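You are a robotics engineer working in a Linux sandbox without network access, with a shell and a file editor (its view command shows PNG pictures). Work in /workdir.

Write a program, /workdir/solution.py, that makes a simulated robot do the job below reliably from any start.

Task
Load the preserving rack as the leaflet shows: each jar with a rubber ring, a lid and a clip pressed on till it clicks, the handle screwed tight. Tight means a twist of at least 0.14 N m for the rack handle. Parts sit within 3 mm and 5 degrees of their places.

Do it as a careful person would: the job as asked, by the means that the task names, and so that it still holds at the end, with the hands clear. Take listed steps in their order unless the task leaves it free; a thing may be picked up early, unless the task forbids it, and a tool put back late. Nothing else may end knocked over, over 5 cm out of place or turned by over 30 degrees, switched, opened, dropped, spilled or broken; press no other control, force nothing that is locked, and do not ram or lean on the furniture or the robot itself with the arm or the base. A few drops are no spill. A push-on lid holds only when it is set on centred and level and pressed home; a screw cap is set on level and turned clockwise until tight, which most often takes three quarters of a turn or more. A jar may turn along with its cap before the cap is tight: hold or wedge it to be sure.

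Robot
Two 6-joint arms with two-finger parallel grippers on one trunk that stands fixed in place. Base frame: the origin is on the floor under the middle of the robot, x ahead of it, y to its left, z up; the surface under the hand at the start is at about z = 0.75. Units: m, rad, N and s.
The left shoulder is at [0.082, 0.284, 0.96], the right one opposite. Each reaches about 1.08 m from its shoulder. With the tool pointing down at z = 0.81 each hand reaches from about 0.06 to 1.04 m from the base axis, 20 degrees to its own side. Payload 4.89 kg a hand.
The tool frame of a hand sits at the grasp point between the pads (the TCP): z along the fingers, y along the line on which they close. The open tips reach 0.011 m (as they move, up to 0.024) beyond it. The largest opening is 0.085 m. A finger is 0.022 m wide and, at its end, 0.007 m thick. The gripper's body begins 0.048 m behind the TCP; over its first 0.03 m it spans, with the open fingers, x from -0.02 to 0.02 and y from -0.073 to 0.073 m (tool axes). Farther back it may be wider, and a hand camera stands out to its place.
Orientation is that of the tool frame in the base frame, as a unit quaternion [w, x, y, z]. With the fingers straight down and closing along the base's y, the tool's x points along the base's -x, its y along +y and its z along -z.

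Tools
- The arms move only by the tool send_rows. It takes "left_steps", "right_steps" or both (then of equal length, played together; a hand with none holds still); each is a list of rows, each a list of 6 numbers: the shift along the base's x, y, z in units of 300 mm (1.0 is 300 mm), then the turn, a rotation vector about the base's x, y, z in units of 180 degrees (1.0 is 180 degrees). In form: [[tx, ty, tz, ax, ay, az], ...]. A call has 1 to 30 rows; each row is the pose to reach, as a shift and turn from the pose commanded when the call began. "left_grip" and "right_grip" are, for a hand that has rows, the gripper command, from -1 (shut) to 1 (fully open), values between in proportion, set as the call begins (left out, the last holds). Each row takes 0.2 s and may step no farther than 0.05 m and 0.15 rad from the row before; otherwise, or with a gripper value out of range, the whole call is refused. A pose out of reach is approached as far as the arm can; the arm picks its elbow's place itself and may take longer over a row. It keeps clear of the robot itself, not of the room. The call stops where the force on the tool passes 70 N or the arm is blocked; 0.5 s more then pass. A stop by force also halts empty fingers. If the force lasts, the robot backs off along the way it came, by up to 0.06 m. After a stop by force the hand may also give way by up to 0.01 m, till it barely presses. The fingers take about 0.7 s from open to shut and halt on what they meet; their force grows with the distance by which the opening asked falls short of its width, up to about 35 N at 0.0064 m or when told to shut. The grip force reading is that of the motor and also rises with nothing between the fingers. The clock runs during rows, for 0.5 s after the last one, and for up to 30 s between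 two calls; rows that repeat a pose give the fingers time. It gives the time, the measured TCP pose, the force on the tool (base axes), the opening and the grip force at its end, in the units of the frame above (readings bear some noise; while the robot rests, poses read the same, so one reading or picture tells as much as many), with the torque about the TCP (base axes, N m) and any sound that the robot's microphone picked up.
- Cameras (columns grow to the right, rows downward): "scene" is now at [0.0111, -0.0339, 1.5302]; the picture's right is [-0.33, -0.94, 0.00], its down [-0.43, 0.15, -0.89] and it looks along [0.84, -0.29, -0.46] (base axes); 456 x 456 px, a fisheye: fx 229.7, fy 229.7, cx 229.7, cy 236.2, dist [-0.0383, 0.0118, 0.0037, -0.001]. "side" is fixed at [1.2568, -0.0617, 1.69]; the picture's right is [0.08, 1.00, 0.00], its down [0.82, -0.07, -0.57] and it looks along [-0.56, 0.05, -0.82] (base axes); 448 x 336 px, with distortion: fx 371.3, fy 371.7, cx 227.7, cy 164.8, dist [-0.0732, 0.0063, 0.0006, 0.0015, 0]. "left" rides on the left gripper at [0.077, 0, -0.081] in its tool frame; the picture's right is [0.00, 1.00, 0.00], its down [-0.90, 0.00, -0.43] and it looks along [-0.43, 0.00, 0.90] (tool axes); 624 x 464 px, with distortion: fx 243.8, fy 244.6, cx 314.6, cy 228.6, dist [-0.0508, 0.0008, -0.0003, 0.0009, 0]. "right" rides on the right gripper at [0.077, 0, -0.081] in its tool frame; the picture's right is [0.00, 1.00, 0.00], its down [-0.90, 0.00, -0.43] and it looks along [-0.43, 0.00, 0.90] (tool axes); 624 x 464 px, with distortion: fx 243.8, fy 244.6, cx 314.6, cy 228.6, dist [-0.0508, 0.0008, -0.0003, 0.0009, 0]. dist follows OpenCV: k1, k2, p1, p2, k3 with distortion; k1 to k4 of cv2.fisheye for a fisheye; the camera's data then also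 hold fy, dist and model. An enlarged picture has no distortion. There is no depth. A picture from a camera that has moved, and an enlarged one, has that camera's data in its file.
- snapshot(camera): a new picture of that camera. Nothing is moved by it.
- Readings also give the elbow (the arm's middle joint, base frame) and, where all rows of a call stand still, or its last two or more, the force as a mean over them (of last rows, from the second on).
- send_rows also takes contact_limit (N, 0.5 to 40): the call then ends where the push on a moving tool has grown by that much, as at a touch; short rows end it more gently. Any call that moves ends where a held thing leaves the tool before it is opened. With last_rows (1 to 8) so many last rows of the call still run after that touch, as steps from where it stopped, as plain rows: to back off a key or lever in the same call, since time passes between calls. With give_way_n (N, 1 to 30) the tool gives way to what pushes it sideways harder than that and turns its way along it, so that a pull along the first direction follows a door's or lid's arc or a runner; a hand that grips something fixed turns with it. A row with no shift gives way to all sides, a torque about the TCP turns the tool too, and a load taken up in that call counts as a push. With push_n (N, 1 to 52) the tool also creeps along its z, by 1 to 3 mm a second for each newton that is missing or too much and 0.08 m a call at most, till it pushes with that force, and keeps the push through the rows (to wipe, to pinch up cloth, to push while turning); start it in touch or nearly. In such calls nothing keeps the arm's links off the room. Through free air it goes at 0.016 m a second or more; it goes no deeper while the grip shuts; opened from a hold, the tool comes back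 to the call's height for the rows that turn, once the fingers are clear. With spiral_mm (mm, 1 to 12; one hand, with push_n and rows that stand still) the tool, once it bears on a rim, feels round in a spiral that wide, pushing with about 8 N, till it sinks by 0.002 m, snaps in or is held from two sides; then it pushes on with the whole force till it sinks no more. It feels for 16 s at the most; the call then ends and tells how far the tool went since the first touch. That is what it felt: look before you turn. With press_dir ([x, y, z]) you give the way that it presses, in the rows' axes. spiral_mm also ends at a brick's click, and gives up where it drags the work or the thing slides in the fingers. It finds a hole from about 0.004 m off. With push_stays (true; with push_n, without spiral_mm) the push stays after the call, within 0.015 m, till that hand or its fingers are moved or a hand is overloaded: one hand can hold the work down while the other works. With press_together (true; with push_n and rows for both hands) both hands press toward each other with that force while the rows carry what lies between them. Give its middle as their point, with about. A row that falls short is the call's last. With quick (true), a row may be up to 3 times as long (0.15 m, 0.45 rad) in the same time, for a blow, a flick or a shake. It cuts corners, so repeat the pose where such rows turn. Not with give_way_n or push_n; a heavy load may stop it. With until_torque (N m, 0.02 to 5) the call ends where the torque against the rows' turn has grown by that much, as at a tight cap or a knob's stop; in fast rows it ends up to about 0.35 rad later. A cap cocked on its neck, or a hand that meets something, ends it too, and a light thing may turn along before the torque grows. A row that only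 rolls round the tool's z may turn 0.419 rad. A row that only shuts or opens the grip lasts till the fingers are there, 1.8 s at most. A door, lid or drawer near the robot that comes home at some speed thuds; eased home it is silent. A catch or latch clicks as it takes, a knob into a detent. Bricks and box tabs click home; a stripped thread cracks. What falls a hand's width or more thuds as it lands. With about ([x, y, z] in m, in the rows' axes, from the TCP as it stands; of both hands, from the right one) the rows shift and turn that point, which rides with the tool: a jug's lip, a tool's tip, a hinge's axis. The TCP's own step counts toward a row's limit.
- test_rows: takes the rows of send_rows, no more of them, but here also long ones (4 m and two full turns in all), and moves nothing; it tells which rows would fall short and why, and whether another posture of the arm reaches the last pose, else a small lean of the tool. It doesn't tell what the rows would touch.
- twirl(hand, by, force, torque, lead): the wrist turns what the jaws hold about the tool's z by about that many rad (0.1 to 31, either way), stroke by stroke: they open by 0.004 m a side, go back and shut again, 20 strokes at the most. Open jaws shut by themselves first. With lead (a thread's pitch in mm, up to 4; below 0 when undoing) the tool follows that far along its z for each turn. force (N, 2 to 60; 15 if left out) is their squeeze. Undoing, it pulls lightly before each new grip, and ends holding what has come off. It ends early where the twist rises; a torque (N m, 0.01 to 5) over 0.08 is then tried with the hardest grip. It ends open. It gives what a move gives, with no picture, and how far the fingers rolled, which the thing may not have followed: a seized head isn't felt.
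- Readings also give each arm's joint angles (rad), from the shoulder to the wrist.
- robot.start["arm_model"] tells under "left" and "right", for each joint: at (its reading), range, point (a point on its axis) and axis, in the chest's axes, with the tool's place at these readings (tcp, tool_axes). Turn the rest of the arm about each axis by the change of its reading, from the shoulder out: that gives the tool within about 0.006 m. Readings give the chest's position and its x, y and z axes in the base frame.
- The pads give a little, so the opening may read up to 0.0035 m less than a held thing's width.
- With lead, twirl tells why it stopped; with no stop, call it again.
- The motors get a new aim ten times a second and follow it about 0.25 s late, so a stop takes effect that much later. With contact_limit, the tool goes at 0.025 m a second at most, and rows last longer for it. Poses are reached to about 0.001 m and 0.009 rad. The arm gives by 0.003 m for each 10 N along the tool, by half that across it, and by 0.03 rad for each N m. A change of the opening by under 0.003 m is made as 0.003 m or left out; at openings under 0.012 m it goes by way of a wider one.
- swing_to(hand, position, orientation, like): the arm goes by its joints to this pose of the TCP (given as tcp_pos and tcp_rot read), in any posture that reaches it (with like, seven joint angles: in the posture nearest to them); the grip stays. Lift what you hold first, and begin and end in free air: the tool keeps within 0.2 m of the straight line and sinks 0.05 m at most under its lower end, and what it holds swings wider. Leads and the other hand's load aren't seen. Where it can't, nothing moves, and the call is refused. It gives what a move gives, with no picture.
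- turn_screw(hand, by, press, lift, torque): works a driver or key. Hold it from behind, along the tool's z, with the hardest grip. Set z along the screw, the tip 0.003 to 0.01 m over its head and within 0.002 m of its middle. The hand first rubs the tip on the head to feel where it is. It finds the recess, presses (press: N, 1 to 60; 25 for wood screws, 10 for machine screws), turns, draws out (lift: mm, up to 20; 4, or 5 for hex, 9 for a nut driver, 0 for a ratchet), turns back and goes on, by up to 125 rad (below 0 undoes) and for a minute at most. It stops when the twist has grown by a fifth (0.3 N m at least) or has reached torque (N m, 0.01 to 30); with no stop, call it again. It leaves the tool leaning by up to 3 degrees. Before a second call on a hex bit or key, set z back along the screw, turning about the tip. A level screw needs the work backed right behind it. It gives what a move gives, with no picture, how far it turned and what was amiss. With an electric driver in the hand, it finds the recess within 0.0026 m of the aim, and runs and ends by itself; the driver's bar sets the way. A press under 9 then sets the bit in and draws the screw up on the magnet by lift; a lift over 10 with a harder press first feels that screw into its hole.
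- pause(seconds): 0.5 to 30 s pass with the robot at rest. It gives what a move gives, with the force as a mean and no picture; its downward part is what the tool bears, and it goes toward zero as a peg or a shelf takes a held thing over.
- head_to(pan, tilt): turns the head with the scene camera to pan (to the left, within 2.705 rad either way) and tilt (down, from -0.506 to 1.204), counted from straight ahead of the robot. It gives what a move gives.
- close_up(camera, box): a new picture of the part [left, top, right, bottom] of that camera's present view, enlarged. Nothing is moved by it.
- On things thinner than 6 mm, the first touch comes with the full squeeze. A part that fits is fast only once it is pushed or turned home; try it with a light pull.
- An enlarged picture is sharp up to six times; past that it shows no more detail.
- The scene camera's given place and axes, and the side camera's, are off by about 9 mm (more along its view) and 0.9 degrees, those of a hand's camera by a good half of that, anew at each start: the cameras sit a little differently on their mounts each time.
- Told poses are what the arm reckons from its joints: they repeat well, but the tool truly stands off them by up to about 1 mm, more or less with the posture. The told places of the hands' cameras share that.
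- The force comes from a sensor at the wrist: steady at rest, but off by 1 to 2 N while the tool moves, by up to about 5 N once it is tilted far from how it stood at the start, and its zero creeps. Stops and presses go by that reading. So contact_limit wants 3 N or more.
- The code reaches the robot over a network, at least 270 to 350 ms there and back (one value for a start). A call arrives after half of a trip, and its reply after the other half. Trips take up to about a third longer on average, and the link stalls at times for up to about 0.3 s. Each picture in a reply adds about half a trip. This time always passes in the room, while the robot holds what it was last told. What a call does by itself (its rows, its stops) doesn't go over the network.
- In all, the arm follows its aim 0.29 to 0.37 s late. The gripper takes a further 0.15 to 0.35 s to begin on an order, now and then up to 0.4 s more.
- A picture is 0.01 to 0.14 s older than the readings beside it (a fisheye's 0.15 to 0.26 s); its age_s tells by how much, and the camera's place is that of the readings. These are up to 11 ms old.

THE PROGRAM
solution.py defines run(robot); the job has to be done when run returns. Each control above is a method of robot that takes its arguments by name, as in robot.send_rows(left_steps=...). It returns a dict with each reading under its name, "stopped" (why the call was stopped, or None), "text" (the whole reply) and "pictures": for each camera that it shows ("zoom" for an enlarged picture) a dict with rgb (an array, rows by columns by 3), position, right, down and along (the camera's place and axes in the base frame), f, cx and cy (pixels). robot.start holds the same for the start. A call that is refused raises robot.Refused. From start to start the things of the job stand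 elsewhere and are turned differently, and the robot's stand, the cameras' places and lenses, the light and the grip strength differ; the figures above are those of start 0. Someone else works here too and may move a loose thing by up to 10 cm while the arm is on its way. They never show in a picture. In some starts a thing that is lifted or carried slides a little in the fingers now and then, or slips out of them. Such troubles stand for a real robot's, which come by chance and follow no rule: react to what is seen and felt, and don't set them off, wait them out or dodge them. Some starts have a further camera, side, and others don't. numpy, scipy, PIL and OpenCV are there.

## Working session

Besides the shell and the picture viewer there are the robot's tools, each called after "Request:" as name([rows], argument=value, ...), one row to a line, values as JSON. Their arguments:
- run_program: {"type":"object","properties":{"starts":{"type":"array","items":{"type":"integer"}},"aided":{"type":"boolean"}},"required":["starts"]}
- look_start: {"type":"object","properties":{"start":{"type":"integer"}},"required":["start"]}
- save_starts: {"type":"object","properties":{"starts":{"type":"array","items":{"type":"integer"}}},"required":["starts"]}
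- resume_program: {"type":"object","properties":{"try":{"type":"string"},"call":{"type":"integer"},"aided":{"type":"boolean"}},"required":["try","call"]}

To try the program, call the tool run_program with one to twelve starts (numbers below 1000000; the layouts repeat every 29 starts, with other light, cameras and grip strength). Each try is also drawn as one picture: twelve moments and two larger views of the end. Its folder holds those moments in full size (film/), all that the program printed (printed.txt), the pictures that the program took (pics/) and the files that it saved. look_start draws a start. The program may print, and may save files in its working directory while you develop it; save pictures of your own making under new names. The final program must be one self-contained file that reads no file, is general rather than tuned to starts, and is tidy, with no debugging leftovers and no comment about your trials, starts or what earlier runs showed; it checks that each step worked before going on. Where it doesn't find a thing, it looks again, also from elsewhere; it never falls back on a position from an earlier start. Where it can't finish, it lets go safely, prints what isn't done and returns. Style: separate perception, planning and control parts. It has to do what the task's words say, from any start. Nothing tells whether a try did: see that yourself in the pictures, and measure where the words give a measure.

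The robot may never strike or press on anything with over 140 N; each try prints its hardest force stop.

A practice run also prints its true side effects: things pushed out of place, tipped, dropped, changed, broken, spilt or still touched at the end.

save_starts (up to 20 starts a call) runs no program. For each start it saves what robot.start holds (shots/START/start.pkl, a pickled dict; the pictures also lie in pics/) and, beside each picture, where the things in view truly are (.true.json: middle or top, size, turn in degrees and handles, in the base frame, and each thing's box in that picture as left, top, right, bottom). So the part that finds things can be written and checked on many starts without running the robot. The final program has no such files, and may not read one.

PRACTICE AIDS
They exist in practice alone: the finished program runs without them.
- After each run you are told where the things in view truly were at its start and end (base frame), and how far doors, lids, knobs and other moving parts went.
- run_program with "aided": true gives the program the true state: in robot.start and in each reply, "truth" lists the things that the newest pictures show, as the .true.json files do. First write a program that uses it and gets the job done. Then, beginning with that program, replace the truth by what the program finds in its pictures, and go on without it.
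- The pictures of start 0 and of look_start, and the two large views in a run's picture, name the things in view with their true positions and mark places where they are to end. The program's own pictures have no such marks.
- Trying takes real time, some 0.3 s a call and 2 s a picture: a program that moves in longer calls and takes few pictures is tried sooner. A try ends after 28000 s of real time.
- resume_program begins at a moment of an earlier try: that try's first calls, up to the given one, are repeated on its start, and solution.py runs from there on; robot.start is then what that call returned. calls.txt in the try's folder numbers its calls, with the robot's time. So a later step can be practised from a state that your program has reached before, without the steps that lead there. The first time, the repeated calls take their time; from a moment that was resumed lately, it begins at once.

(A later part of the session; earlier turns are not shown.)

```bash
cd /workdir/dev; cat src/30_view.py src/32_locate.py
```

```text
# ======================================================================================
# Perception
# ======================================================================================
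TABLE_TOP = 0.750
FEWEST_SAMPLES = 12


class View:
    """An enlarged picture of a hand camera, with the camera's corrected pose."""

    def __init__(self, picture, mount=CAMERA_MOUNT, cover=Solids()):
        told = pointing(picture["position"], picture["along"], picture["right"])
        self.tool = told @ inverse(CAMERA_MOUNT)
        self.pose = self.tool @ mount
        self.eye = self.pose[:3, 3]
        self.cover = cover.at(self.tool)
        self.focal, self.centre = picture["f"], np.array([picture["cx"], picture["cy"]])
        rgb = cv2.GaussianBlur(np.asarray(picture["rgb"], np.float32), (0, 0), 0.8)
        self.log = np.log(rgb + 12)
        self.size = np.array(rgb.shape[1::-1])
        self.target = self.on_level(self.size / 2, TABLE_TOP)
        self._fields = {}

    def behind(self, solids):
        """The same view, with these solids hiding what is behind them."""
        view = copy.copy(self)
        view.cover = self.cover + solids
        return view

    def project(self, points):
        local = (points - self.eye) @ self.pose[:3, :3]
        return local[..., :2] / np.maximum(local[..., 2:], 0.01) * self.focal + self.centre

    def project_edges(self, points, tangents):
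        """The pixels of edge samples, and the edges' normals in the picture."""
        pixels = self.project(points)
        along = unit(self.project(points + tangents * 1e-4) - pixels)
        return pixels, along[..., ::-1] * (-1, 1)

    def on_level(self, pixels, height):
        """Where the rays through these pixels meet a level plane."""
        flat = (np.asarray(pixels, float) - self.centre) / self.focal
        rays = np.concatenate([flat, np.ones_like(flat[..., :1])], -1) @ self.pose[:3, :3].T
        return self.eye + rays * (height - self.eye[2]) / np.minimum(rays[..., 2:], -0.05)

    def shows(self, points, border=4):
        pixels = self.project(points)
        return np.all((pixels > border) & (pixels < self.size - 1 - border), axis=-1)

    def pixel_size(self, point):
        return max((point - self.eye) @ self.pose[:3, 2], 0.01) / self.focal

    def edge_field(self, kind, grain, point):
        """Edge directions as doubled angles, in cells of about `grain` metres at the point.

        Returns the field and a cell's size in pixels."""
        cell = 2 ** (max(0, round(2 * np.log2(grain / self.pixel_size(point)))) / 2)
        key = kind.contrast.tobytes(), cell
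        if key not in self._fields:
            image = cv2.resize(cv2.transform(self.log, kind.contrast), None, fx=1 / cell,
                               fy=1 / cell, interpolation=cv2.INTER_AREA)
            gx, gy = (np.atleast_3d(cv2.Sobel(image, cv2.CV_32F, 1 - k, k)) / 8 for k in (0, 1))
            xx, yy, xy = dot(gx, gx), dot(gy, gy), dot(gx, gy)
            doubled = np.dstack([xx - yy, 2 * xy]) / (xx + yy + 0.025 ** 2)[..., None]
            self._fields[key] = cv2.GaussianBlur(doubled, (0, 0), 1.0)
        return self._fields[key], cell


def sample(image, pixels, border=cv2.BORDER_REPLICATE):
    """The image's values at a 2-d array of pixel positions."""
    return cv2.remap(image, pixels.astype(np.float32), None, cv2.INTER_LINEAR, borderMode=border)


def doubled(normals):
    x, y = normals[..., 0], normals[..., 1]
    return np.stack([x * x - y * y, 2 * x * y], -1)


def facing_edges(kind, pose, view):
    """The edge samples on the camera's side of a thing, in the thing's own axes."""
    eye = carry(inverse(pose), view.eye[None])[0]
    return kind.looks[-1 if angle(eye, Z) > 66 * DEG else 0].seen_from(eye)


def outline(kind, pose, view, every=1):
    """Those of them that this view should show."""
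    edges = facing_edges(kind, pose, view)[::every]
    points = carry(pose, edges[:, :3])
    return edges[view.shows(points) & ~view.cover.hide(points, view.eye)]


def agreement(kind, poses, edges, view, grain):
    """For each pose and sample, how well an edge of the picture lies along it, and its normal."""
    image, cell = view.edge_field(kind, grain, poses[0, :3, 3])
    tangents = edges[:, 3:] @ np.swapaxes(poses[:, :3, :3], 1, 2)
    pixels, normals = view.project_edges(carry(poses, edges[:, :3]), tangents)
    seen = sample(image, (pixels + 0.5) / cell - 0.5, cv2.BORDER_CONSTANT)
    return dot(seen, doubled(normals)), normals


def rate(kind, pose, view, grain=0.3 * MM):
    """How well the picture bears out the thing. It takes edges that run in all directions."""
    edges = outline(kind, pose, view)
    if len(edges) < FEWEST_SAMPLES:
        return 0.0
    (support,), (normals,) = agreement(kind, pose[None], edges, view, grain)
    weights = (normals @ circle(1, 0, 16)[:8, :2].T) ** 2
    weakest = np.min(support @ weights / weights.sum(0))
    shown = len(edges) / len(facing_edges(kind, pose, view))
    return (support.mean() + 2 * weakest) / 3 * min(1, shown / 0.5)


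def scan(kind, poses, view, radius, grain=1.0 * MM):
    """Slides each pose across the picture by up to `radius`; gives them best first."""
    image, cell = view.edge_field(kind, grain, poses[0][:3, 3])
    reach = int(radius / view.pixel_size(poses[0][:3, 3]) / cell) + 1
    windows = np.lib.stride_tricks.sliding_window_view(
        np.pad(image, ((reach, reach + 1), (reach, reach + 1), (0, 0))), (2 * reach + 1,) * 2, (0, 1))
    results = []
    for pose in poses:
        edges = carry_edges(pose, outline(kind, pose, view, every=2))
        if len(edges) < FEWEST_SAMPLES:
            continue
        pixels, normals = view.project_edges(edges[:, :3], edges[:, 3:])
        column, row = np.rint((pixels + 0.5) / cell - 0.5).astype(int).T
        scores = np.tensordot(doubled(normals).astype(np.float32), windows[row, column], 2)
        slide = (np.array(np.unravel_index(scores.argmax(), scores.shape))[::-1] - reach) * cell
        place = view.on_level(view.project(pose[:3, 3]) + slide, pose[2, 3])
        results.append(Thing(kind, shifted(pose, place - pose[:3, 3]), scores.max() / len(edges)))
    return sorted(results, key=lambda thing: -thing.score)


def freedom(shifts=(), turns=()):
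    """Ways in which a pose may change, each as large as is likely: rows of shift and turn."""
    return np.array([[*way, 0, 0, 0] for way in shifts] + [[0, 0, 0, *way] for way in turns])


def search(kind, pose, view, ways, grain, ground=None, rounds=7, count=240):
    """Cross-entropy search for the pose whose edges agree best with the picture.

    With `ground` given, the thing has to rest on it."""
    edges = outline(kind, pose, view, every=2)
    if len(edges) < FEWEST_SAMPLES:
        return pose
    if ground is not None:
        underside = kind.points[np.argsort(ground.distance(carry(pose, kind.points)))[:160:2]]
    random = np.random.default_rng(0)
    mean, spread = np.zeros(len(ways)), np.eye(len(ways))
    for _ in range(rounds):
        tries = random.multivariate_normal(mean, spread, count)
        changes = tries @ ways
        poses = shifted(np.tile(pose, (count, 1, 1)), changes[:, :3])
        poses[:, :3, :3] = Rotation.from_rotvec(changes[:, 3:]).as_matrix() @ pose[:3, :3]
        scores = agreement(kind, poses, edges, view, grain)[0].mean(-1) - 0.002 * dot(tries, tries)
        if ground is not None:
            scores -= unrest(ground, carry(poses, underside))
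        best = tries[np.argsort(-scores)[:count // 10]]
        mean, spread = best.mean(0), 0.25 * spread + 0.75 * np.cov(best.T)
    change = mean @ ways
    return nudged(pose, change[:3], change[3:])


def unrest(ground, points):
    """The penalty for a thing with these surface points if it floats or is sunk."""
    return 0.02 * np.maximum(np.abs(ground.distance(points).min(-1)) / MM - 1, 0)


def edge_gaps(kind, view, pixels, normals, reach):
    """How many pixels along its normal each sample is from an edge, and whether it has one."""
    steps = np.arange(-reach - 1.5, reach + 1.6, 0.5)
    across = pixels[:, None] + steps[:, None] * normals[:, None]
    along = 1.5 * normals[:, None, ::-1] * (-1, 1)
    profile = sum(sample(view.log, across + k * along) for k in (-1, 0, 1)) / 3 @ kind.contrast.T
    slope = norm(profile[:, 2:] - profile[:, :-2])
    before, here, after = slope[:, :-2], slope[:, 1:-1], slope[:, 2:]
    peaks = (here >= before) & (here > after) & (here > 0.015)
    merit = peaks * np.sqrt(here) * np.exp(-0.5 * (steps[2:-2] / (0.6 * reach)) ** 2)
    best = np.arange(len(pixels)), merit.argmax(1)
    bend = np.minimum(before[best] - 2 * here[best] + after[best], -1e-9)
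    return steps[2:-2][best[1]] + 0.25 * (before[best] - after[best]) / bend, merit[best] > 0


def fit(kind, pose, views, ways, reaches=(1.2 * MM, 0.8 * MM, 0.5 * MM, 0.4 * MM)):
    """Draws the thing's edges onto the nearest edges in the pictures, by least squares."""
    total = np.zeros(len(ways))
    for reach in reaches:
        slopes, gaps = [np.zeros((0, len(ways)))], [np.zeros(0)]
        for view in views:
            edges = carry_edges(pose, outline(kind, pose, view))
            if len(edges) < FEWEST_SAMPLES:
                continue
            points, size = edges[:, :3], view.pixel_size(pose[:3, 3])
            pixels, normals = view.project_edges(points, edges[:, 3:])
            window = max(2.0, reach / size)
            gap, found = edge_gaps(kind, view, pixels, normals, window)
            motion = ways[:, None, :3] + np.cross(ways[:, None, 3:], points - pose[:3, 3])
            slope = dot(view.project(points + 1e-3 * motion) - pixels, normals).T * 1e3
            slopes.append(slope[found] * 4 / window)
            gaps.append(gap[found] * 4 / window)
        slopes, gaps, step = np.concatenate(slopes), np.concatenate(gaps), np.zeros(len(ways))
        for _ in range(8):
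            weighted = slopes.T * 0.2 / (1 + (gaps - slopes @ step) ** 2)
            step = np.linalg.solve(weighted @ slopes + np.eye(len(ways)), weighted @ gaps - total)
        total += step
        change = step @ ways
        pose = nudged(pose, change[:3], change[3:])
    return pose


def calibrate(views):
    """Where the camera truly sits on its hand, from pictures of the open fingers.

    The first view shows both fingers. Returns the mount and how well the fingers fit."""
    tool = views[0].tool
    axes = tool[:3, :3].T
    depths = [shifted(tool, views[0].pose[:3, 2] * depth) for depth in np.arange(-20, 21, 1.5) * MM]
    results = []
    for guess in scan(OPEN_FINGERS, depths, views[0], 16 * MM, 0.5 * MM)[:5]:
        pose = search(OPEN_FINGERS, guess.pose, views[0],
                      freedom(axes * 1.5 * MM, axes * 0.7 * DEG), 0.4 * MM)
        pose = fit(OPEN_FINGERS, pose, views, freedom(axes * 5 * MM, axes * 2 * DEG),
                   np.array([0.8, 0.6, 0.4, 0.3, 0.2, 0.2]) * MM)
        results.append((inverse(pose) @ views[0].pose, rate(OPEN_FINGERS, pose, views[0], 0.1 * MM)))
    return max(results, key=lambda result: result[1])


BOARD_THICKNESS = 12 * MM
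RACK_THICKNESS = 5 * MM
RACK_TOP = TABLE_TOP + BOARD_THICKNESS + RACK_THICKNESS
RACK_RADIUS = 0.1
RAIL_HEIGHT = 7 * MM
PERCHES = np.array([5, 30, 55, 80, 95]) * MM            # heights of what juts from the board
BOARD_SIDES = np.array([(-0.2, 0.13), (-0.339, 0.339)])  # from the middle of the rack
WORKSPACE = np.array([(0.36, -0.72), (1.12, 0.52)])
STANDS = {RING: boxes(((-42, 42), (-14, 14), (0, 7))),
          HANDLE: boxes(((-20, 20), (-20, 20), (0, 20)))}
# The scores from which a match is worth a closer look, and from which it is believed.
LEAST_GLIMPSE = {JAR: 0.38, LID: 0.45, RING: 0.45, CLIP: 0.3, HANDLE: 0.4}
LEAST_SCORE = {JAR: 0.36, LID: 0.52, RING: 0.45, CLIP: 0.37, HANDLE: 0.35, RACK: 0.5}
LEVEL_WAYS = freedom([X * 2 * MM, Y * 2 * MM], [Z * 5 * DEG])


class Bench:
    """The table, the board with the rack's plate on it, and the leaflet behind the board."""

    def __init__(self, rack):
        self.origin = shifted(rack, -RACK_THICKNESS * Z)
        self.board_top = self.origin[2, 3]
        self.table_top = self.board_top - BOARD_THICKNESS
        self.table = box((-1, 3), (-2, 2), (self.table_top - 0.1, self.table_top))
        self.stands = Solids()      # of the rings and the handle
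        self.leaflet = self.origin @ frame((BOARD_SIDES[0, 1] + 0.02, 0, -BOARD_THICKNESS))
        self.backdrop = (box((0, 0.1), (-0.22, 0.24), (0, 0.31)).at(turned(Y * 25 * DEG))
                         + box((0.13, 0.23), (-1, 1), (0, 0.4))).at(self.leaflet)

    @property
    def board(self):
        plate = cylinder(RACK_RADIUS, -0.1, RACK_THICKNESS)
        return (box(*BOARD_SIDES, (-0.1, 0)) + plate).at(self.origin)

    @property
    def ground(self):
        return self.table + self.board

    def add_stand(self, thing):
        place = [*thing.position[:2], self.board_top]
        self.stands += STANDS[thing.kind].at(shifted(self.origin, place - self.origin[:3, 3]))

    def local(self, points):
        return (points - self.origin[:3, 3]) @ self.origin[:3, :3]

    def inside_board(self, points):
        """How far inside the board's outline each point lies; negative outside."""
        flat = self.local(points)[..., :2]
        return np.minimum(flat - BOARD_SIDES[:, 0], BOARD_SIDES[:, 1] - flat).min(-1)

    def outside_rack(self, points):
        """How far outside the rack's outline each point lies; negative inside."""
        return norm(self.local(points)[..., :2]) - RACK_RADIUS

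    def before_leaflet(self, points):
        x, y, _ = carry(inverse(self.leaflet), points).T
        return x < np.where(np.abs(y) > 0.24, 0.1, 0.005)

    def level(self, points):
        """The height of the table or the board at each point."""
        return np.where(self.inside_board(points) > 0, self.board_top, self.table_top)

    def white(self, view):
        """The board's colour in this view, from its palest places; None if little of it shows."""
        points = carry(self.origin, grid(*[np.arange(*side, 0.01) for side in BOARD_SIDES], [0]))
        points = points[view.shows(points) & ~view.cover.hide(points, view.eye)]
        if len(points) < 100:
            return None
        colours = sample(view.log, view.project(points)[None])[0]
        return np.median(colours[colours[:, 2] >= np.percentile(colours[:, 2], 70)], axis=0)


def tipped(tilt, count):
    """Postures of a round thing with this tilt in degrees, toward all sides."""
    return [turned(way[:3] * tilt * DEG) for way in circle(1, 0, count)]


@functools.cache
def level_postures(kind):
    """The ways in which a thing stands or lies on a level surface."""
    if kind is CLIP:
        headings = [turned(Z * turn * DEG) for turn in range(0, 360, 10)]
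        return headings[:18] + [heading @ turned(X * 90 * DEG) for heading in headings]
    return [np.eye(4)] + {JAR: tipped(90, 36), HANDLE: tipped(87.4, 72)}.get(kind, [])


@functools.cache
def leaning_postures(kind):
    """The ways in which a thing leans on a low edge."""
    if kind is CLIP:
        return [lying @ turned(way * 24 * DEG)
                for lying in level_postures(CLIP)[18:] for way in (X, -X, Z, -Z)]
    if kind is HANDLE:
        return tipped(80, 72) + tipped(95, 72)
    return tipped(15, 8) + tipped(75, 24) + tipped(105, 24) if kind is JAR else tipped(20, 8)


def set_down(kind, postures, view, spot, height):
    """These postures on the line of sight to the spot, with their lowest points at that height."""
    poses = np.array(postures)
    rises = -carry(poses, kind.points)[..., 2].min(-1, keepdims=True)
    return shifted(poses, view.on_level(view.project(spot), height + rises))


@functools.cache
def any_postures(kind):
    """The ways in which a thing may be caught among others."""
    postures = level_postures(kind) + leaning_postures(kind)
    if kind in (RING, LID):
        return postures + tipped(36, 12) + tipped(54, 16) + tipped(72, 20) + tipped(90, 20)
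    if kind is CLIP:
        return postures + [upright @ turned(way * 35 * DEG)
                           for upright in postures[:18:2] for way in (X, -X, Y, -Y)]
    return postures + tipped(30, 16) + tipped(45, 24) + tipped(60, 32)


def perched(kind, view, spot, bench, heights=PERCHES):
    """Poses on the line of sight to the spot in which a thing may rest on or against the rack."""
    poses = np.concatenate([set_down(kind, any_postures(kind), view, spot, bench.board_top + height)
                            for height in heights])
    return poses[bench.outside_rack(poses[:, :3, 3]) < 0.6 * kind.radius]


def free_ways(kind, pose, view, across, deep, turn):
    """All the ways a thing can move, but for a round thing's spin."""
    sight = pointing(0 * Z, pose[:3, 3] - view.eye, view.pose[:3, 0])[:3, :3].T
    axes = pose[:3, :3].T[:2 if kind.round else 3]
    return freedom(sight * [[across], [across], [deep]], axes * turn)


def refine(kind, pose, view, ways):
    """The thing fitted to the picture, moving only in these ways."""
    pose = search(kind, pose, view, ways, 0.7 * MM, rounds=5, count=40 * len(ways))
    pose = fit(kind, pose, [view], ways)
    return Thing(kind, pose, rate(kind, pose, view))


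def would_topple(ground, points):
    """Whether a thing with these surface points bears on the ground on one side only."""
    gaps = ground.distance(points)
    feet = (points - points.mean(0))[gaps < gaps.min() + 2.5 * MM, :2]
    return (feet @ unit(feet.mean(0))).min() > 5 * MM


def refine_freely(kind, pose, view, ground=None):
    """The thing fitted to the picture in any posture; resting on the ground, if given."""
    for grain, size in ((1.0 * MM, 1), (0.5 * MM, 0.5)):
        ways = free_ways(kind, pose, view, 1.5 * MM, 6 * MM, 8 * DEG) * size
        pose = search(kind, pose, view, ways, grain, ground)
    deep = 4 * MM if ground is None else 0.3 * MM
    pose = fit(kind, pose, [view], free_ways(kind, pose, view, 2 * MM, deep, 4 * DEG))
    points, penalty = carry(pose, kind.points), 0.08
    if ground is not None and not would_topple(ground, points):
        penalty = min(0.02 + unrest(ground, points), 0.3)
    return Thing(kind, pose, rate(kind, pose, view) - penalty)


def best_of(things):
    return max((thing for thing in things if thing), key=lambda thing: thing.score, default=None)


def glimpse(kind, view, spot, bench, on_rack):
    """A quick score for there being a thing of this kind near the spot."""
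    postures = level_postures(kind) + leaning_postures(kind)[::3]
    guesses = set_down(kind, postures, view, spot, bench.level(spot))
    if on_rack:
        guesses = np.r_[guesses, perched(kind, view, spot, bench, PERCHES[::3])]
    return max((rate(kind, guess.pose, view, 1 * MM)
                for guess in scan(kind, guesses, view, 0.028)[:5]), default=0)


def match_level(kind, view, spot, radius, bench):
    """Matches near the spot for a thing that rests on the table, the board or the rails."""
    inside, span = bench.inside_board(spot), radius + kind.radius
    heights = [bench.board_top] * int(inside > -span) + [bench.table_top] * int(inside < span)
    if kind is RING and inside > 0:
        heights.append(bench.board_top + RAIL_HEIGHT)
    guesses = []
    for height in heights:
        poses = set_down(kind, level_postures(kind), view, spot, height)
        guesses += [guess for guess in scan(kind, poses, view, radius)[:4] if guess.score > 0.15 and (
            bench.inside_board(guess.position) > -9 * MM if height > bench.table_top
            else bench.inside_board(carry(guess.pose, kind.points)).max() < 6 * MM)]
    matches = [refine(kind, guess.pose, view, LEVEL_WAYS[:2 if kind.round and guess.tilt < DEG else 3])
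               for guess in sorted(guesses, key=lambda thing: -thing.score)[:3]]
    if kind is JAR and matches and best_of(matches).tilt > 45 * DEG:
        both_ways = [nudged(best_of(matches).pose, 0 * Z, Z * turn) for turn in (0, np.pi)]
        matches += [refine(kind, guess.pose, view, LEVEL_WAYS)
                    for guess in scan(kind, both_ways, view, 0.015)]
    return matches


def match_leaning(kind, view, spot, radius, bench, clutter):
    """Matches near the spot for a thing that leans on the board's edge or on other things."""
    poses = perched(kind, view, spot, bench)
    if abs(bench.inside_board(spot)) < radius + kind.radius:
        poses = np.r_[poses, set_down(kind, leaning_postures(kind), view, spot, bench.table_top)]
    if not len(poses) and clutter.distance(spot, 1) < kind.radius:
        poses = set_down(kind, any_postures(kind), view, spot, bench.level(spot))
    if not len(poses):
        return []
    guesses = [guess for guess in scan(kind, poses, view, radius)[:12] if guess.score > 0.15]
    for guess in guesses:
        guess.score -= min(unrest(bench.board + clutter, carry(guess.pose, kind.points)), 0.3) / 2
    return [refine_freely(kind, guess.pose, view, bench.ground + clutter)
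            for guess in sorted(guesses, key=lambda thing: -thing.score)[:4]]


def locate(kind, view, spot, radius, bench, clutter):
    """The best match near this spot for a thing at rest, or None."""
    view = view.behind(clutter)
    return best_of(match_level(kind, view, spot, radius, bench)
                   + match_leaning(kind, view, spot, radius, bench, clutter))


def hint(kind, view, white):
    """A rough map of where in the picture things of this kind may be."""
    red, green, blue = np.moveaxis(view.log - np.float32(white), -1, 0)
    if kind is CLIP:
        corners = cv2.cornerMinEigenVal(green, int(0.008 / view.pixel_size(view.target)) + 2)
        return np.minimum(np.sqrt(np.maximum(corners, 0)) * 25, 1)
    if kind is JAR:
        likely = (green < -0.45) & (blue - green > -0.15) & (blue - red < 0.12) & (green > -2.4)
    elif kind is LID:
        likely = (green - red > 0.07) & (green - blue > 0)
    elif kind is RACK:
        likely = blue - red > 0.4
    else:
        likely = (red - green > (0.6 if kind is RING else 0.42)) & (blue - green < -0.15)
    return likely.astype(np.float32)


def has_colour(thing, view, white):
    """Whether the picture has the thing's colour within its outline.

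    Steel has none, and a very good match is believed in spite of glare."""
    if thing.kind is CLIP or thing.score > LEAST_SCORE[thing.kind] + 0.22:
        return True
    inner = thing.kind.points * {RING: 0.92, LID: 0.5, JAR: 0.4, HANDLE: 0.1}[thing.kind]
    pixels = view.project(carry(thing.pose, inner))
    return sample(hint(thing.kind, view, white), pixels[None]).mean() > 0.3


def candidates(kind, view, white, bench=None):
    """Spots in the open where a thing of this kind may be, the likeliest first."""
    pixels = grid(np.arange(0, view.size[1], 4), np.arange(0, view.size[0], 4))[:, ::-1] + 1.5
    height = TABLE_TOP + {JAR: 0.055, HANDLE: 0.08}.get(kind, 0.017)
    spots = view.on_level(pixels, height)
    allowed = np.all((spots[:, :2] > WORKSPACE[0]) & (spots[:, :2] < WORKSPACE[1]), axis=1)
    allowed &= ~view.cover.grown(3 * MM).hide(view.on_level(pixels, height - 0.017), view.eye)
    if bench is not None:
        allowed &= bench.before_leaflet(spots)
    shape = -(-view.size[::-1] // 4)
    likely = cv2.resize(hint(kind, view, white), tuple(shape[::-1]), interpolation=cv2.INTER_AREA)
    blur = (0.04 if kind is RACK else 0.013) / (4 * view.pixel_size(view.target))
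    likely = cv2.GaussianBlur(likely * allowed.reshape(shape), (0, 0), blur).ravel()
    found = []
    while likely.max() > 0.08 and len(found) < 24:
        found.append(spots[likely.argmax()])
        likely[norm(spots - found[-1]) < (0.12 if kind is RACK else 0.036)] = 0
    return found


def find_rack(view, about, load=Solids()):
    """The rack, turned within 45 degrees of this pose, or None. `load` is what it carries."""
    look = RACK.looks[0]
    loaded = replace(RACK, looks=(replace(look, opaque=look.opaque + load.at(inverse(about))),))
    results = []
    for spot in candidates(RACK, view, np.zeros(3))[:3]:
        for radius in (0.06, 0.02):
            guesses = [nudged(about, (spot - about[:3, 3]) * (1, 1, 0), Z * turn * DEG)
                       for turn in range(-42, 45, 6)]
            best = scan(loaded, guesses, view, radius, 2 * MM)[:1]
            spot = best[0].position if best else spot
        results += [refine(loaded, guess.pose, view, LEVEL_WAYS) for guess in best]
    return best_of(replace(rack, kind=RACK) for rack in results if rack.score > LEAST_SCORE[RACK])
```

```bash
cd /workdir/dev; cat src/34_scene.py src/40_kinematics.py src/42_grips.py
```

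```text
# How high above the rack's plate the middle of each part is in its place.
SEAT_HEIGHT = {JAR: 42 * MM, RING: 76.5 * MM, LID: 84.5 * MM, CLIP: 86.5 * MM, HANDLE: 126.5 * MM}


@dataclass(eq=False)
class Place:
    """Where one part belongs, as the leaflet shows."""
    name: str
    kind: Kind
    offset: np.ndarray              # from the middle of the rack, in its axes
    below: list                     # the places under it, from the bottom up
    thing: Thing = None
    checked_from: tuple = None      # the arm that last saw the part in this place, and its pose
    steps: int = 0
    setbacks: int = 0
    squeezes: int = 0

    @property
    def ready(self):
        return self.thing is None and all(under.thing for under in self.below)

    @property
    def stack(self):
        return [under.thing for under in self.below]


class Scene:
    """What is known of the bench and the things on it."""

    def __init__(self):
        self.rack, self.bench, self.things = None, None, []
        self.phantoms = []          # things that weren't there, or of no use, when it came to it
        self.places = []
        for kind, (number, well) in itertools.product((JAR, RING, LID, CLIP), enumerate(WELLS)):
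            self.places.append(Place(f"{kind.name} {number + 1}", kind, well,
                                     self.places[number::len(WELLS)]))
        self.places.append(Place("handle", HANDLE, 0 * Z, []))

    def loose(self, kind):
        placed = [place.thing for place in self.places]
        return [thing for thing in self.things if thing.kind is kind and thing not in placed]

    def uncovered(self):
        """The filled places that have nothing on them yet."""
        filled = [place for place in self.places if place.thing]
        return [place for place in filled if not any(place in upper.below for upper in filled)]

    def misses(self, kind):
        """Whether fewer things of this kind are known than there are places for them."""
        return (sum(thing.kind is kind for thing in self.things)
                < sum(place.kind is kind for place in self.places))

    def is_new(self, thing, former=None):
        """Whether a sighting is neither of a known thing nor one that has misled twice."""
        def count(others):
            return sum(other.kind is thing.kind and norm(other.position - thing.position) < 0.012
                       for other in others if other is not former)
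        return count(self.things) == 0 and count(self.phantoms) < 2

    def add(self, thing):
        """Takes note of a thing, and of the stand that it is on before the work has begun."""
        self.things.append(thing)
        if thing.kind in STANDS and not any(place.thing for place in self.places):
            self.bench.add_stand(thing)

    def slide(self, rack):
        """Takes note that the board, with all that is on it, now has the rack in this pose."""
        bench, change = self.bench, rack @ inverse(self.rack.pose)
        for thing in [self.rack, *self.things]:
            if bench.inside_board(thing.position) > 0:
                thing.pose = change @ thing.pose
        for place in self.places:
            if place.checked_from:
                place.checked_from = place.checked_from[0], change @ place.checked_from[1]
        bench.origin, bench.stands = change @ bench.origin, bench.stands.at(change)

    def solids(self, without=()):
        return union(thing.solids for thing in [self.rack, *self.things] if thing not in without)

    def clutter(self, point, without=()):
        """Whatever stands on the bench near this point."""
        return (self.solids(without) + self.bench.stands).near(point, 0.12)

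    def landmark(self, place):
        """The thing on which a part is centred when it goes to this place."""
        return place.stack[2 if place.kind is CLIP else 0] if place.below else self.rack

    def seat(self, place):
        """The pose of the part in this place. The clips' bridges run along the rack's y."""
        pose = self.rack.pose @ frame(place.offset + SEAT_HEIGHT[place.kind] * Z, Z * 90 * DEG)
        if place.below:
            pose[:2, 3] = self.landmark(place).position[:2]
        return pose

    def sits_well(self, thing, place):
        shift, turn = difference(self.seat(place), thing.pose)
        askew = 0 if thing.kind.round else abs(np.sin(turn[2]))
        return norm(shift) < 3 * MM and max(thing.tilt, askew) < 5 * DEG

    def lying_at(self, place):
        """The loose part that has come to lie at this place, all but right, or None."""
        for thing in self.loose(place.kind):
            shift = thing.position - self.seat(place)[:3, 3]
            if place.kind is JAR and self.sits_well(thing, place):
                return thing
            if place.kind in (RING, LID) and thing.tilt < 30 * DEG:
                if norm(shift[:2]) < 14 * MM and abs(shift[2]) < 20 * MM:
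                    return thing
        return None


class Camera:
    """The camera of one hand, and what can be found out with it."""

    FINGER_BOXES = (140, 200, 490, 460), (150, 240, 290, 344), (340, 240, 480, 344)
    OVERVIEW_BOX = (110, 0, 510, 300)
    MOST_LETDOWNS = 4               # fruitless close looks for one kind from one lookout

    def __init__(self, robot, arm):
        self.robot, self.arm = robot, arm
        lens = robot.start["pictures"][arm.side]
        self.focal, self.bend = lens["f"], lens["dist"][0]
        self.centre = np.array([lens["cx"], lens["cy"]])
        self.size = np.array(lens["rgb"].shape[1::-1])
        self.mount, self.white = CAMERA_MOUNT, np.log(np.full(3, 210))

    def enlarge(self, limits):
        reply = self.robot.close_up(camera=self.arm.side, box=[int(limit) for limit in limits])
        return reply["pictures"]["zoom"]

    def view(self, limits):
        return View(self.enlarge(limits), self.mount, gripper_solids(self.arm.opening + 1 * MM))

    def look(self, point, radius):
        """An enlarged view of what lies within this radius of the point."""
        local = carry(inverse(self.arm.pose @ self.mount), point[None])[0]
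        flat = local[:2] / local[2]
        middle = self.centre + self.focal * flat * (1 + self.bend * flat @ flat)
        half = self.focal * radius * norm(local) / local[2] ** 2 / self.size[1]
        half = np.clip(half, 1 / 12, 0.5) * self.size
        middle = np.clip(middle, half, self.size - half)
        return self.view([*(middle - half), *(middle + half)])

    def calibrate(self):
        """Learns the camera's true mount from the open fingers; tells whether that worked."""
        mount, score = calibrate([View(self.enlarge(limits)) for limits in self.FINGER_BOXES])
        if score > 0.68:
            self.mount = mount
        return score > 0.68

    def survey(self, scene, kinds, zone, thorough):
        """Adds to the scene the missing things of these kinds that lie between two limits of y.

        A thorough survey follows fainter signs, and also looks on the rack."""
        overview, close_ups = self.view(self.OVERVIEW_BOX), []
        scene.rack = scene.rack or find_rack(overview, frame(RACK_TOP * Z))
        if scene.rack is None:
            return
        bench = scene.bench = scene.bench or Bench(scene.rack.pose)
        white = bench.white(overview)
        self.white = self.white if white is None else white
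        if thorough:
            self.look_at_seats(scene, kinds, overview)
        for kind in filter(scene.misses, kinds):
            letdowns = 0
            for spot in self.leads(scene, kind, overview, zone, thorough):
                same = union(thing.solids for thing in scene.things if thing.kind is kind)
                if same.grown(8 * MM).hide(spot[None], overview.eye):
                    continue
                around = spot + circle(kind.radius + 0.01, 0, 8)[:, :3]
                view = next((view for view in close_ups if view.shows(around).all()), None)
                if view is None:
                    view = self.look(spot, max(kind.radius, 0.07))
                    close_ups.append(view)
                thing = locate(kind, view, spot, 0.028, bench, scene.clutter(spot))
                if self.is_real(thing, view, scene):
                    scene.add(thing)
                else:
                    letdowns += 1
                if letdowns == self.MOST_LETDOWNS or not scene.misses(kind):
                    break

    def leads(self, scene, kind, overview, zone, thorough):
        """The spots that are worth a closer look, the most promising first."""
        bench, known = scene.bench, overview.behind(scene.solids())
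        if thorough:
            alike = (RING, HANDLE) if kind in (RING, HANDLE) else (kind,)
            hidden = union(thing.solids for thing in scene.things if thing.kind in alike)
        else:
            hidden = scene.solids() + (bench.stands if kind is CLIP else Solids())
        spots = [spot for spot in candidates(kind, overview.behind(hidden), self.white, bench)
                 if zone[0] < spot[1] < zone[1]]
        scores = np.array([glimpse(kind, known, spot, bench, thorough) for spot in spots])
        least = LEAST_GLIMPSE[kind] * ((0 if kind in (RING, LID) else 0.65) if thorough else 1)
        return [spots[index] for index in np.argsort(-scores) if scores[index] > least]

    def look_at_seats(self, scene, kinds, overview):
        """Adds the missing parts that have come to lie at an empty place."""
        for place in scene.places:
            kind = place.kind
            if not (place.ready and kind in kinds and scene.misses(kind)) or kind is CLIP:
                continue
            if rate(kind, scene.seat(place), overview, 1.5 * MM) > 0.5 * LEAST_GLIMPSE[kind]:
                thing = self.find_seated(place, scene)
                if thing and scene.is_new(thing):
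                    scene.add(thing)

    def watch_rack(self, scene):
        """Finds the rack anew, in case that the board has been moved."""
        load = union(place.thing.solids for place in scene.places if place.thing)
        view = self.view(self.OVERVIEW_BOX)
        if self.arm.thing:
            view = view.behind(self.arm.thing.solids)
        found = find_rack(view, scene.rack.pose, load)
        if found and norm(carry(found.pose, WELLS) - carry(scene.rack.pose, WELLS)).max() > 4 * MM:
            scene.slide(found.pose)

    def is_real(self, thing, view, scene, former=None):
        """Whether a match is good, has the right colour and isn't in the room of another thing."""
        if thing is None or thing.score < LEAST_SCORE[thing.kind]:
            return False
        points = carry(thing.pose, thing.kind.points * 0.9)
        taken = scene.solids([scene.rack, former]).distance(points) < -3 * MM
        return (taken.mean() < 0.1 and scene.is_new(thing, former)
                and has_colour(thing, view, self.white))

    def find_again(self, thing, scene):
        """Measures a loose thing from close by; tells whether it is still about there."""
        kind, clutter = thing.kind, scene.clutter(thing.position, [thing])
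        view = self.look(carry(thing.pose, kind.points).mean(0), min(kind.radius, 0.06) + 0.025)
        found = locate(kind, view, thing.position, 0.02, scene.bench, clutter)
        if found is None or found.score < LEAST_SCORE[kind] + 0.25:
            found = best_of([found] + [refine_freely(kind, guess.pose, view.behind(clutter))
                                       for guess in (thing, found) if guess])
        if not self.is_real(found, view, scene, thing):
            return False
        thing.pose, thing.score = found.pose, found.score
        return True

    def find_held(self, thing):
        """Measures how a thing sits in the fingers; tells whether it was seen there."""
        kind, (x, y, z) = thing.kind, self.arm.pose[:3, :3].T
        view = self.look(carry(thing.pose, kind.points).mean(0), min(kind.radius + 0.012, 0.06))
        slide = freedom([x * 1.5 * MM, y * 0.7 * MM, z * 1.5 * MM],
                        [y * 3 * DEG, x * 1.5 * DEG, z * 1.5 * DEG])
        found = refine(kind, thing.pose, view, slide)
        if found.score < LEAST_SCORE[kind] + 0.15:
            guesses = [nudged(thing.pose, z * depth * MM, y * turn * DEG)
                       for depth in (0, 6) for turn in range(-40, 41, 8)]
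            for guess in scan(kind, guesses, view, 0.012)[:3]:
                other = refine(kind, guess.pose, view, slide)
                other.score -= 0.04 + 0.2 * norm(difference(thing.pose, other.pose)[1])
                found = best_of([found, other])
        if found.score < 0.8 * LEAST_SCORE[kind]:
            return False
        thing.pose = found.pose
        return True

    def find_landmark(self, place, scene):
        """Measures anew the thing on which a part is to be centred."""
        mark = scene.landmark(place)
        if mark is scene.rack:
            view = self.look(carry(mark.pose, place.offset[None] / 2)[0], 0.085)
        else:
            view = self.look(scene.seat(place)[:3, 3], 0.045)
        view = view.behind(scene.solids([mark, scene.rack, *place.stack]))
        ways = freedom([X * 1.5 * MM, Y * 1.5 * MM], [] if mark.kind.round else [Z * 0.5 * DEG])
        found = best_of(refine(mark.kind, guess.pose, view, ways)
                        for guess in [mark, *scan(mark.kind, [mark.pose], view, 6 * MM)])
        if found.score < LEAST_SCORE[mark.kind] * (0.5 if mark is scene.rack else 1):
            return False
        mark.pose = found.pose
        return True

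    def find_seated(self, place, scene):
        """The part as it lies at this place, or None."""
        kind, seat = place.kind, scene.seat(place)
        view = self.look(seat[:3, 3], min(kind.radius, 0.06) + 0.015)
        found = refine(kind, seat, view, LEVEL_WAYS[:2 if kind.round else 3] * 0.75)
        for rise in (0, 7):
            found = best_of([found, refine_freely(kind, shifted(seat, Z * rise * MM), view)])
        if found.score < LEAST_SCORE[kind] or not has_colour(found, view, self.white):
            return None
        return found


# ======================================================================================
# Planning
# ======================================================================================
LEAST_BEND = 0.2        # of the elbow
MOST_SPIN = 2.9         # of the last joint


class Setback(Exception):
    """A step did not go as planned; it may be tried again."""


class Kinematics:
    """One arm. Its angles are heading, shoulder, elbow, wrist dip, wrist swing and spin."""

    UPPER, FORE, WRIST, TOOL, OFFSET = 0.425, 0.3922, 0.0997, 0.2420, 0.1333

    def __init__(self, shoulder):
        self.base = np.asarray(shoulder, float)
        self.offset = -np.sign(self.base[1]) * self.OFFSET

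    @staticmethod
    def _plane(heading):
        c, s, zero = np.cos(heading), np.sin(heading), 0 * heading
        return np.stack([c, s, zero], -1), np.stack([-s, c, zero], -1)

    def angles(self, poses):
        """The angles for one tool pose or many; the elbow's is NaN out of reach."""
        x, z = poses[..., :3, 0], poses[..., :3, 2]
        wrist = poses[..., :3, 3] - self.TOOL * z - self.base
        with np.errstate(invalid="ignore"):
            heading = (np.arctan2(wrist[..., 1], wrist[..., 0])
                       - np.arcsin(self.offset / norm(wrist[..., :2])))
            out, side = self._plane(heading)
            link = unit(np.cross(z, side))
            end = wrist - self.WRIST * link
            reach, height = dot(end, out), end[..., 2]
            elbow = np.arccos((reach ** 2 + height ** 2 - self.UPPER ** 2 - self.FORE ** 2)
                              / (2 * self.UPPER * self.FORE))
        shoulder = np.arctan2(reach, height) - np.arctan2(
            self.FORE * np.sin(elbow), self.UPPER + self.FORE * np.cos(elbow))
        dip = np.arctan2(-link[..., 2], dot(link, out))
        swing = np.arcsin(np.clip(dot(z, side), -1, 1))
        spin = np.arctan2(dot(np.cross(x, link), z), -dot(link, x))
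        return np.stack([heading, shoulder, elbow, dip, swing, spin], -1)

    def chain(self, angles):
        """The tool pose for these angles, and where the elbow and the wrist joints are."""
        heading, shoulder, elbow, dip, swing, spin = np.moveaxis(angles, -1, 0)[..., None]
        out, side = self._plane(heading[..., 0])
        knee = self.base + self.UPPER * (np.sin(shoulder) * out + np.cos(shoulder) * Z)
        end = knee + self.FORE * (np.sin(shoulder + elbow) * out + np.cos(shoulder + elbow) * Z)
        link = np.cos(dip) * out - np.sin(dip) * Z
        wrist = end + self.offset * side + self.WRIST * link
        z = np.cos(swing) * np.cross(side, link) + np.sin(swing) * side
        x = -np.cos(spin) * link + np.sin(spin) * np.cross(link, z)
        poses = np.zeros(angles.shape[:-1] + (4, 4))
        poses[..., :3, :] = np.stack([x, np.cross(z, x), z, wrist + self.TOOL * z], -1)
        poses[..., 3, 3] = 1
        return poses, np.stack([knee, end, end + self.offset * side, wrist], -2)

    def within_reach(self, pose, lever=0.0):
        """The pose, leant toward the shoulder as far as it takes to reach it.

        It leans about the point that lies `lever` beyond the TCP."""
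        if self.angles(pose)[2] >= LEAST_BEND:
            return pose
        pivot = pose @ frame(lever * Z)
        leans = np.arange(0, 45, 0.2)[:, None] * DEG * unit(np.cross(pivot[:3, 3] - self.base, Z))
        poses = np.tile(pivot, (len(leans), 1, 1))
        poses[:, :3, :3] = Rotation.from_rotvec(leans).as_matrix() @ pivot[:3, :3]
        poses = poses @ frame(-lever * Z)
        reached = self.angles(poses)[:, 2] >= LEAST_BEND
        if not reached.any():
            raise Setback("the place is out of reach")
        return poses[reached.argmax()]


@dataclass(eq=False)
class Grip:
    """A way to hold a thing."""
    pose: np.ndarray                # of the tool, in the thing's axes
    width: float                    # between the pads
    opening: float                  # of the fingers as they come and go
    firm: bool                      # fit to put the thing in its place with
    cost: float


def grips(spot, closing, toward, depth, width, pitches, play=6, firm=False, cost=0.0):
    """Grips on one spot of a thing, in its axes and in mm, with the camera on either side.

    The fingers point `toward` the spot, tipped by each pitch about the closing line,
    and the leading corner of the pads goes `depth` past it. They open by `play` a side."""
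    result = []
    for pitch, side in itertools.product(np.multiply(pitches, DEG), (1, -1)):
        z = turned(closing * pitch)[:3, :3] @ toward
        bite = (depth - 11 * abs(np.sin(pitch))) / np.cos(pitch) * MM
        tcp = np.multiply(spot, MM) + z * (bite - fingertip(width * MM))
        result.append(Grip(pointing(tcp, z, side * np.cross(closing, z)), width * MM,
                           (width + 2 * play) * MM, firm, cost))
    return result


def clip_grips():
    """From above by the loop; for a lying clip also by the legs, or across loop and bridge."""
    result = grips((0, 0, 13.8), X, -Z, 5.4, 22, (0, 8, 14, 20, 26), firm=True)
    for pitch, height in ((-45, 11.5), (-30, 18.2), (-15, 20), (0, 20), (20, 23)):
        result += grips((0, 0, height), X, Y, 5.5, 22, [pitch], play=5)
    for pitch, height in ((-45, -7), (-30, -5), (0, -3), (25, -2)):
        result += grips((0, 0, height), X, Y, 5.5, 60.2, [pitch], play=5.5, cost=0.3)
    return result + grips((0, 0, 13), Z, Y, 5.5, 14.8, (0, 20, -20, 35, -35, 50, -50),
                          play=4, cost=0.3)


def ring_grips():
    """By its wall; if that can't be got at, right across, which squashes it for the while."""
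    return (grips((23.2, 0, 0), X, -Z, 1.5, 6.8, [0], play=4.1, firm=True)
            + grips((23.2, 0, 0), X, -Z, 3, 6.8, (25, -25, 45, -45), play=4.1, cost=2)
            + grips((0, 0, 0), X, -Z, 5, 26, (0, 25, 50), play=20, cost=4)
            + grips((0, 0, 0), X, Y, 7, 26, (0, 20, -20), play=20, cost=4))


GRIPS = {
    JAR: (grips((0, 0, 18), X, -Z, 14, 54, (0, 8, 16, 24), play=7, firm=True)
          + grips((0, 0, 5), X, -Z, 16, 54, (45, 60), play=8)
          + grips((0, 0, 0), X, Y, 12, 54, (0, 20, -20), play=8)),
    RING: ring_grips(),
    LID: (grips((0, 0, 0), X, -Z, 4, 54, [0], firm=True)
          + grips((0, 3, 0), X, -Z, 4, 54, (7, 14, 21), firm=True)
          + grips((0, 6, 0), X, -Z, 4, 54, (30, 40))
          + grips((0, 0, 0), X, -Z, 6, 54, [55], cost=1)
          + grips((0, 0, 0), X, Y, 7, 54, (0, 20, -20), cost=1)),
    CLIP: clip_grips(),
    HANDLE: (grips((0, 0, 0), X, -Z, 10, 28, [0], play=7, firm=True)
             + grips((0, 0, -4), X, -Z, 11, 28, (30, 45, 60), play=7)
             + grips((0, 0, 0), X, Y, 11, 28, (0, 20, -20), play=7))}
# Round the shoulder of a jar, to centre what lies on it.
SQUEEZES = grips((0, 0, 33), X, -Z, 8, 54, (0, 8, 16, 24), play=15)

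# How far a thing, or the fingers round it, must travel straight; and how high it waits above.
ENTRY = {JAR: 30 * MM, RING: 3 * MM, LID: 10 * MM, CLIP: 20 * MM, HANDLE: 8 * MM}
HOVER = {JAR: 35 * MM, RING: 16 * MM, LID: 26 * MM, CLIP: 38 * MM, HANDLE: 22 * MM}
# How far above its seat a part is when it first bears: the fingers round a ring meet the neck,
# and the handle stops where its thread begins.
BEARING = {RING: 9 * MM, HANDLE: 5.5 * MM}
# The leans, in degrees, with which a part may be brought to a seat that is hard to reach.
LEANS = {JAR: (1, 2), RING: range(2, 21, 2), LID: (1.5, 3), CLIP: (1.5, 3), HANDLE: (1, 2, 3)}
# How far above its seat a part may come to a stop and still count as set down.
SLACK = {JAR: 8 * MM, RING: 6 * MM, LID: 3.5 * MM, CLIP: 6 * MM, HANDLE: 3.5 * MM}
# The pitch of the spiral in which a part that has met a rim feels for the way in.
SPIRAL = {JAR: 1.5 * MM, LID: 1.0 * MM, HANDLE: 0.6 * MM}
STANDOFF = 0.08


def spins(kind, step=15):
    """The turns about its own axis that leave a thing the same."""
    return np.array([turned(Z * turn * DEG) for turn in range(0, 360, step if kind.round else 180)])


@functools.cache
def hand_points(width, opening):
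    """Points on the hand, in tool axes, with the fingers both at this width and this opening."""
    points = [WRIST_AND_CAMERA.surface(16 * MM)]
    for fingers in (gripper_solids(width), gripper_solids(opening)):
        fine, coarse = fingers.surface(3.5 * MM), fingers.surface(10 * MM)
        points += [fine[fine[:, 2] > fine[:, 2].max() - 13 * MM], coarse]
    return np.concatenate(points)
```

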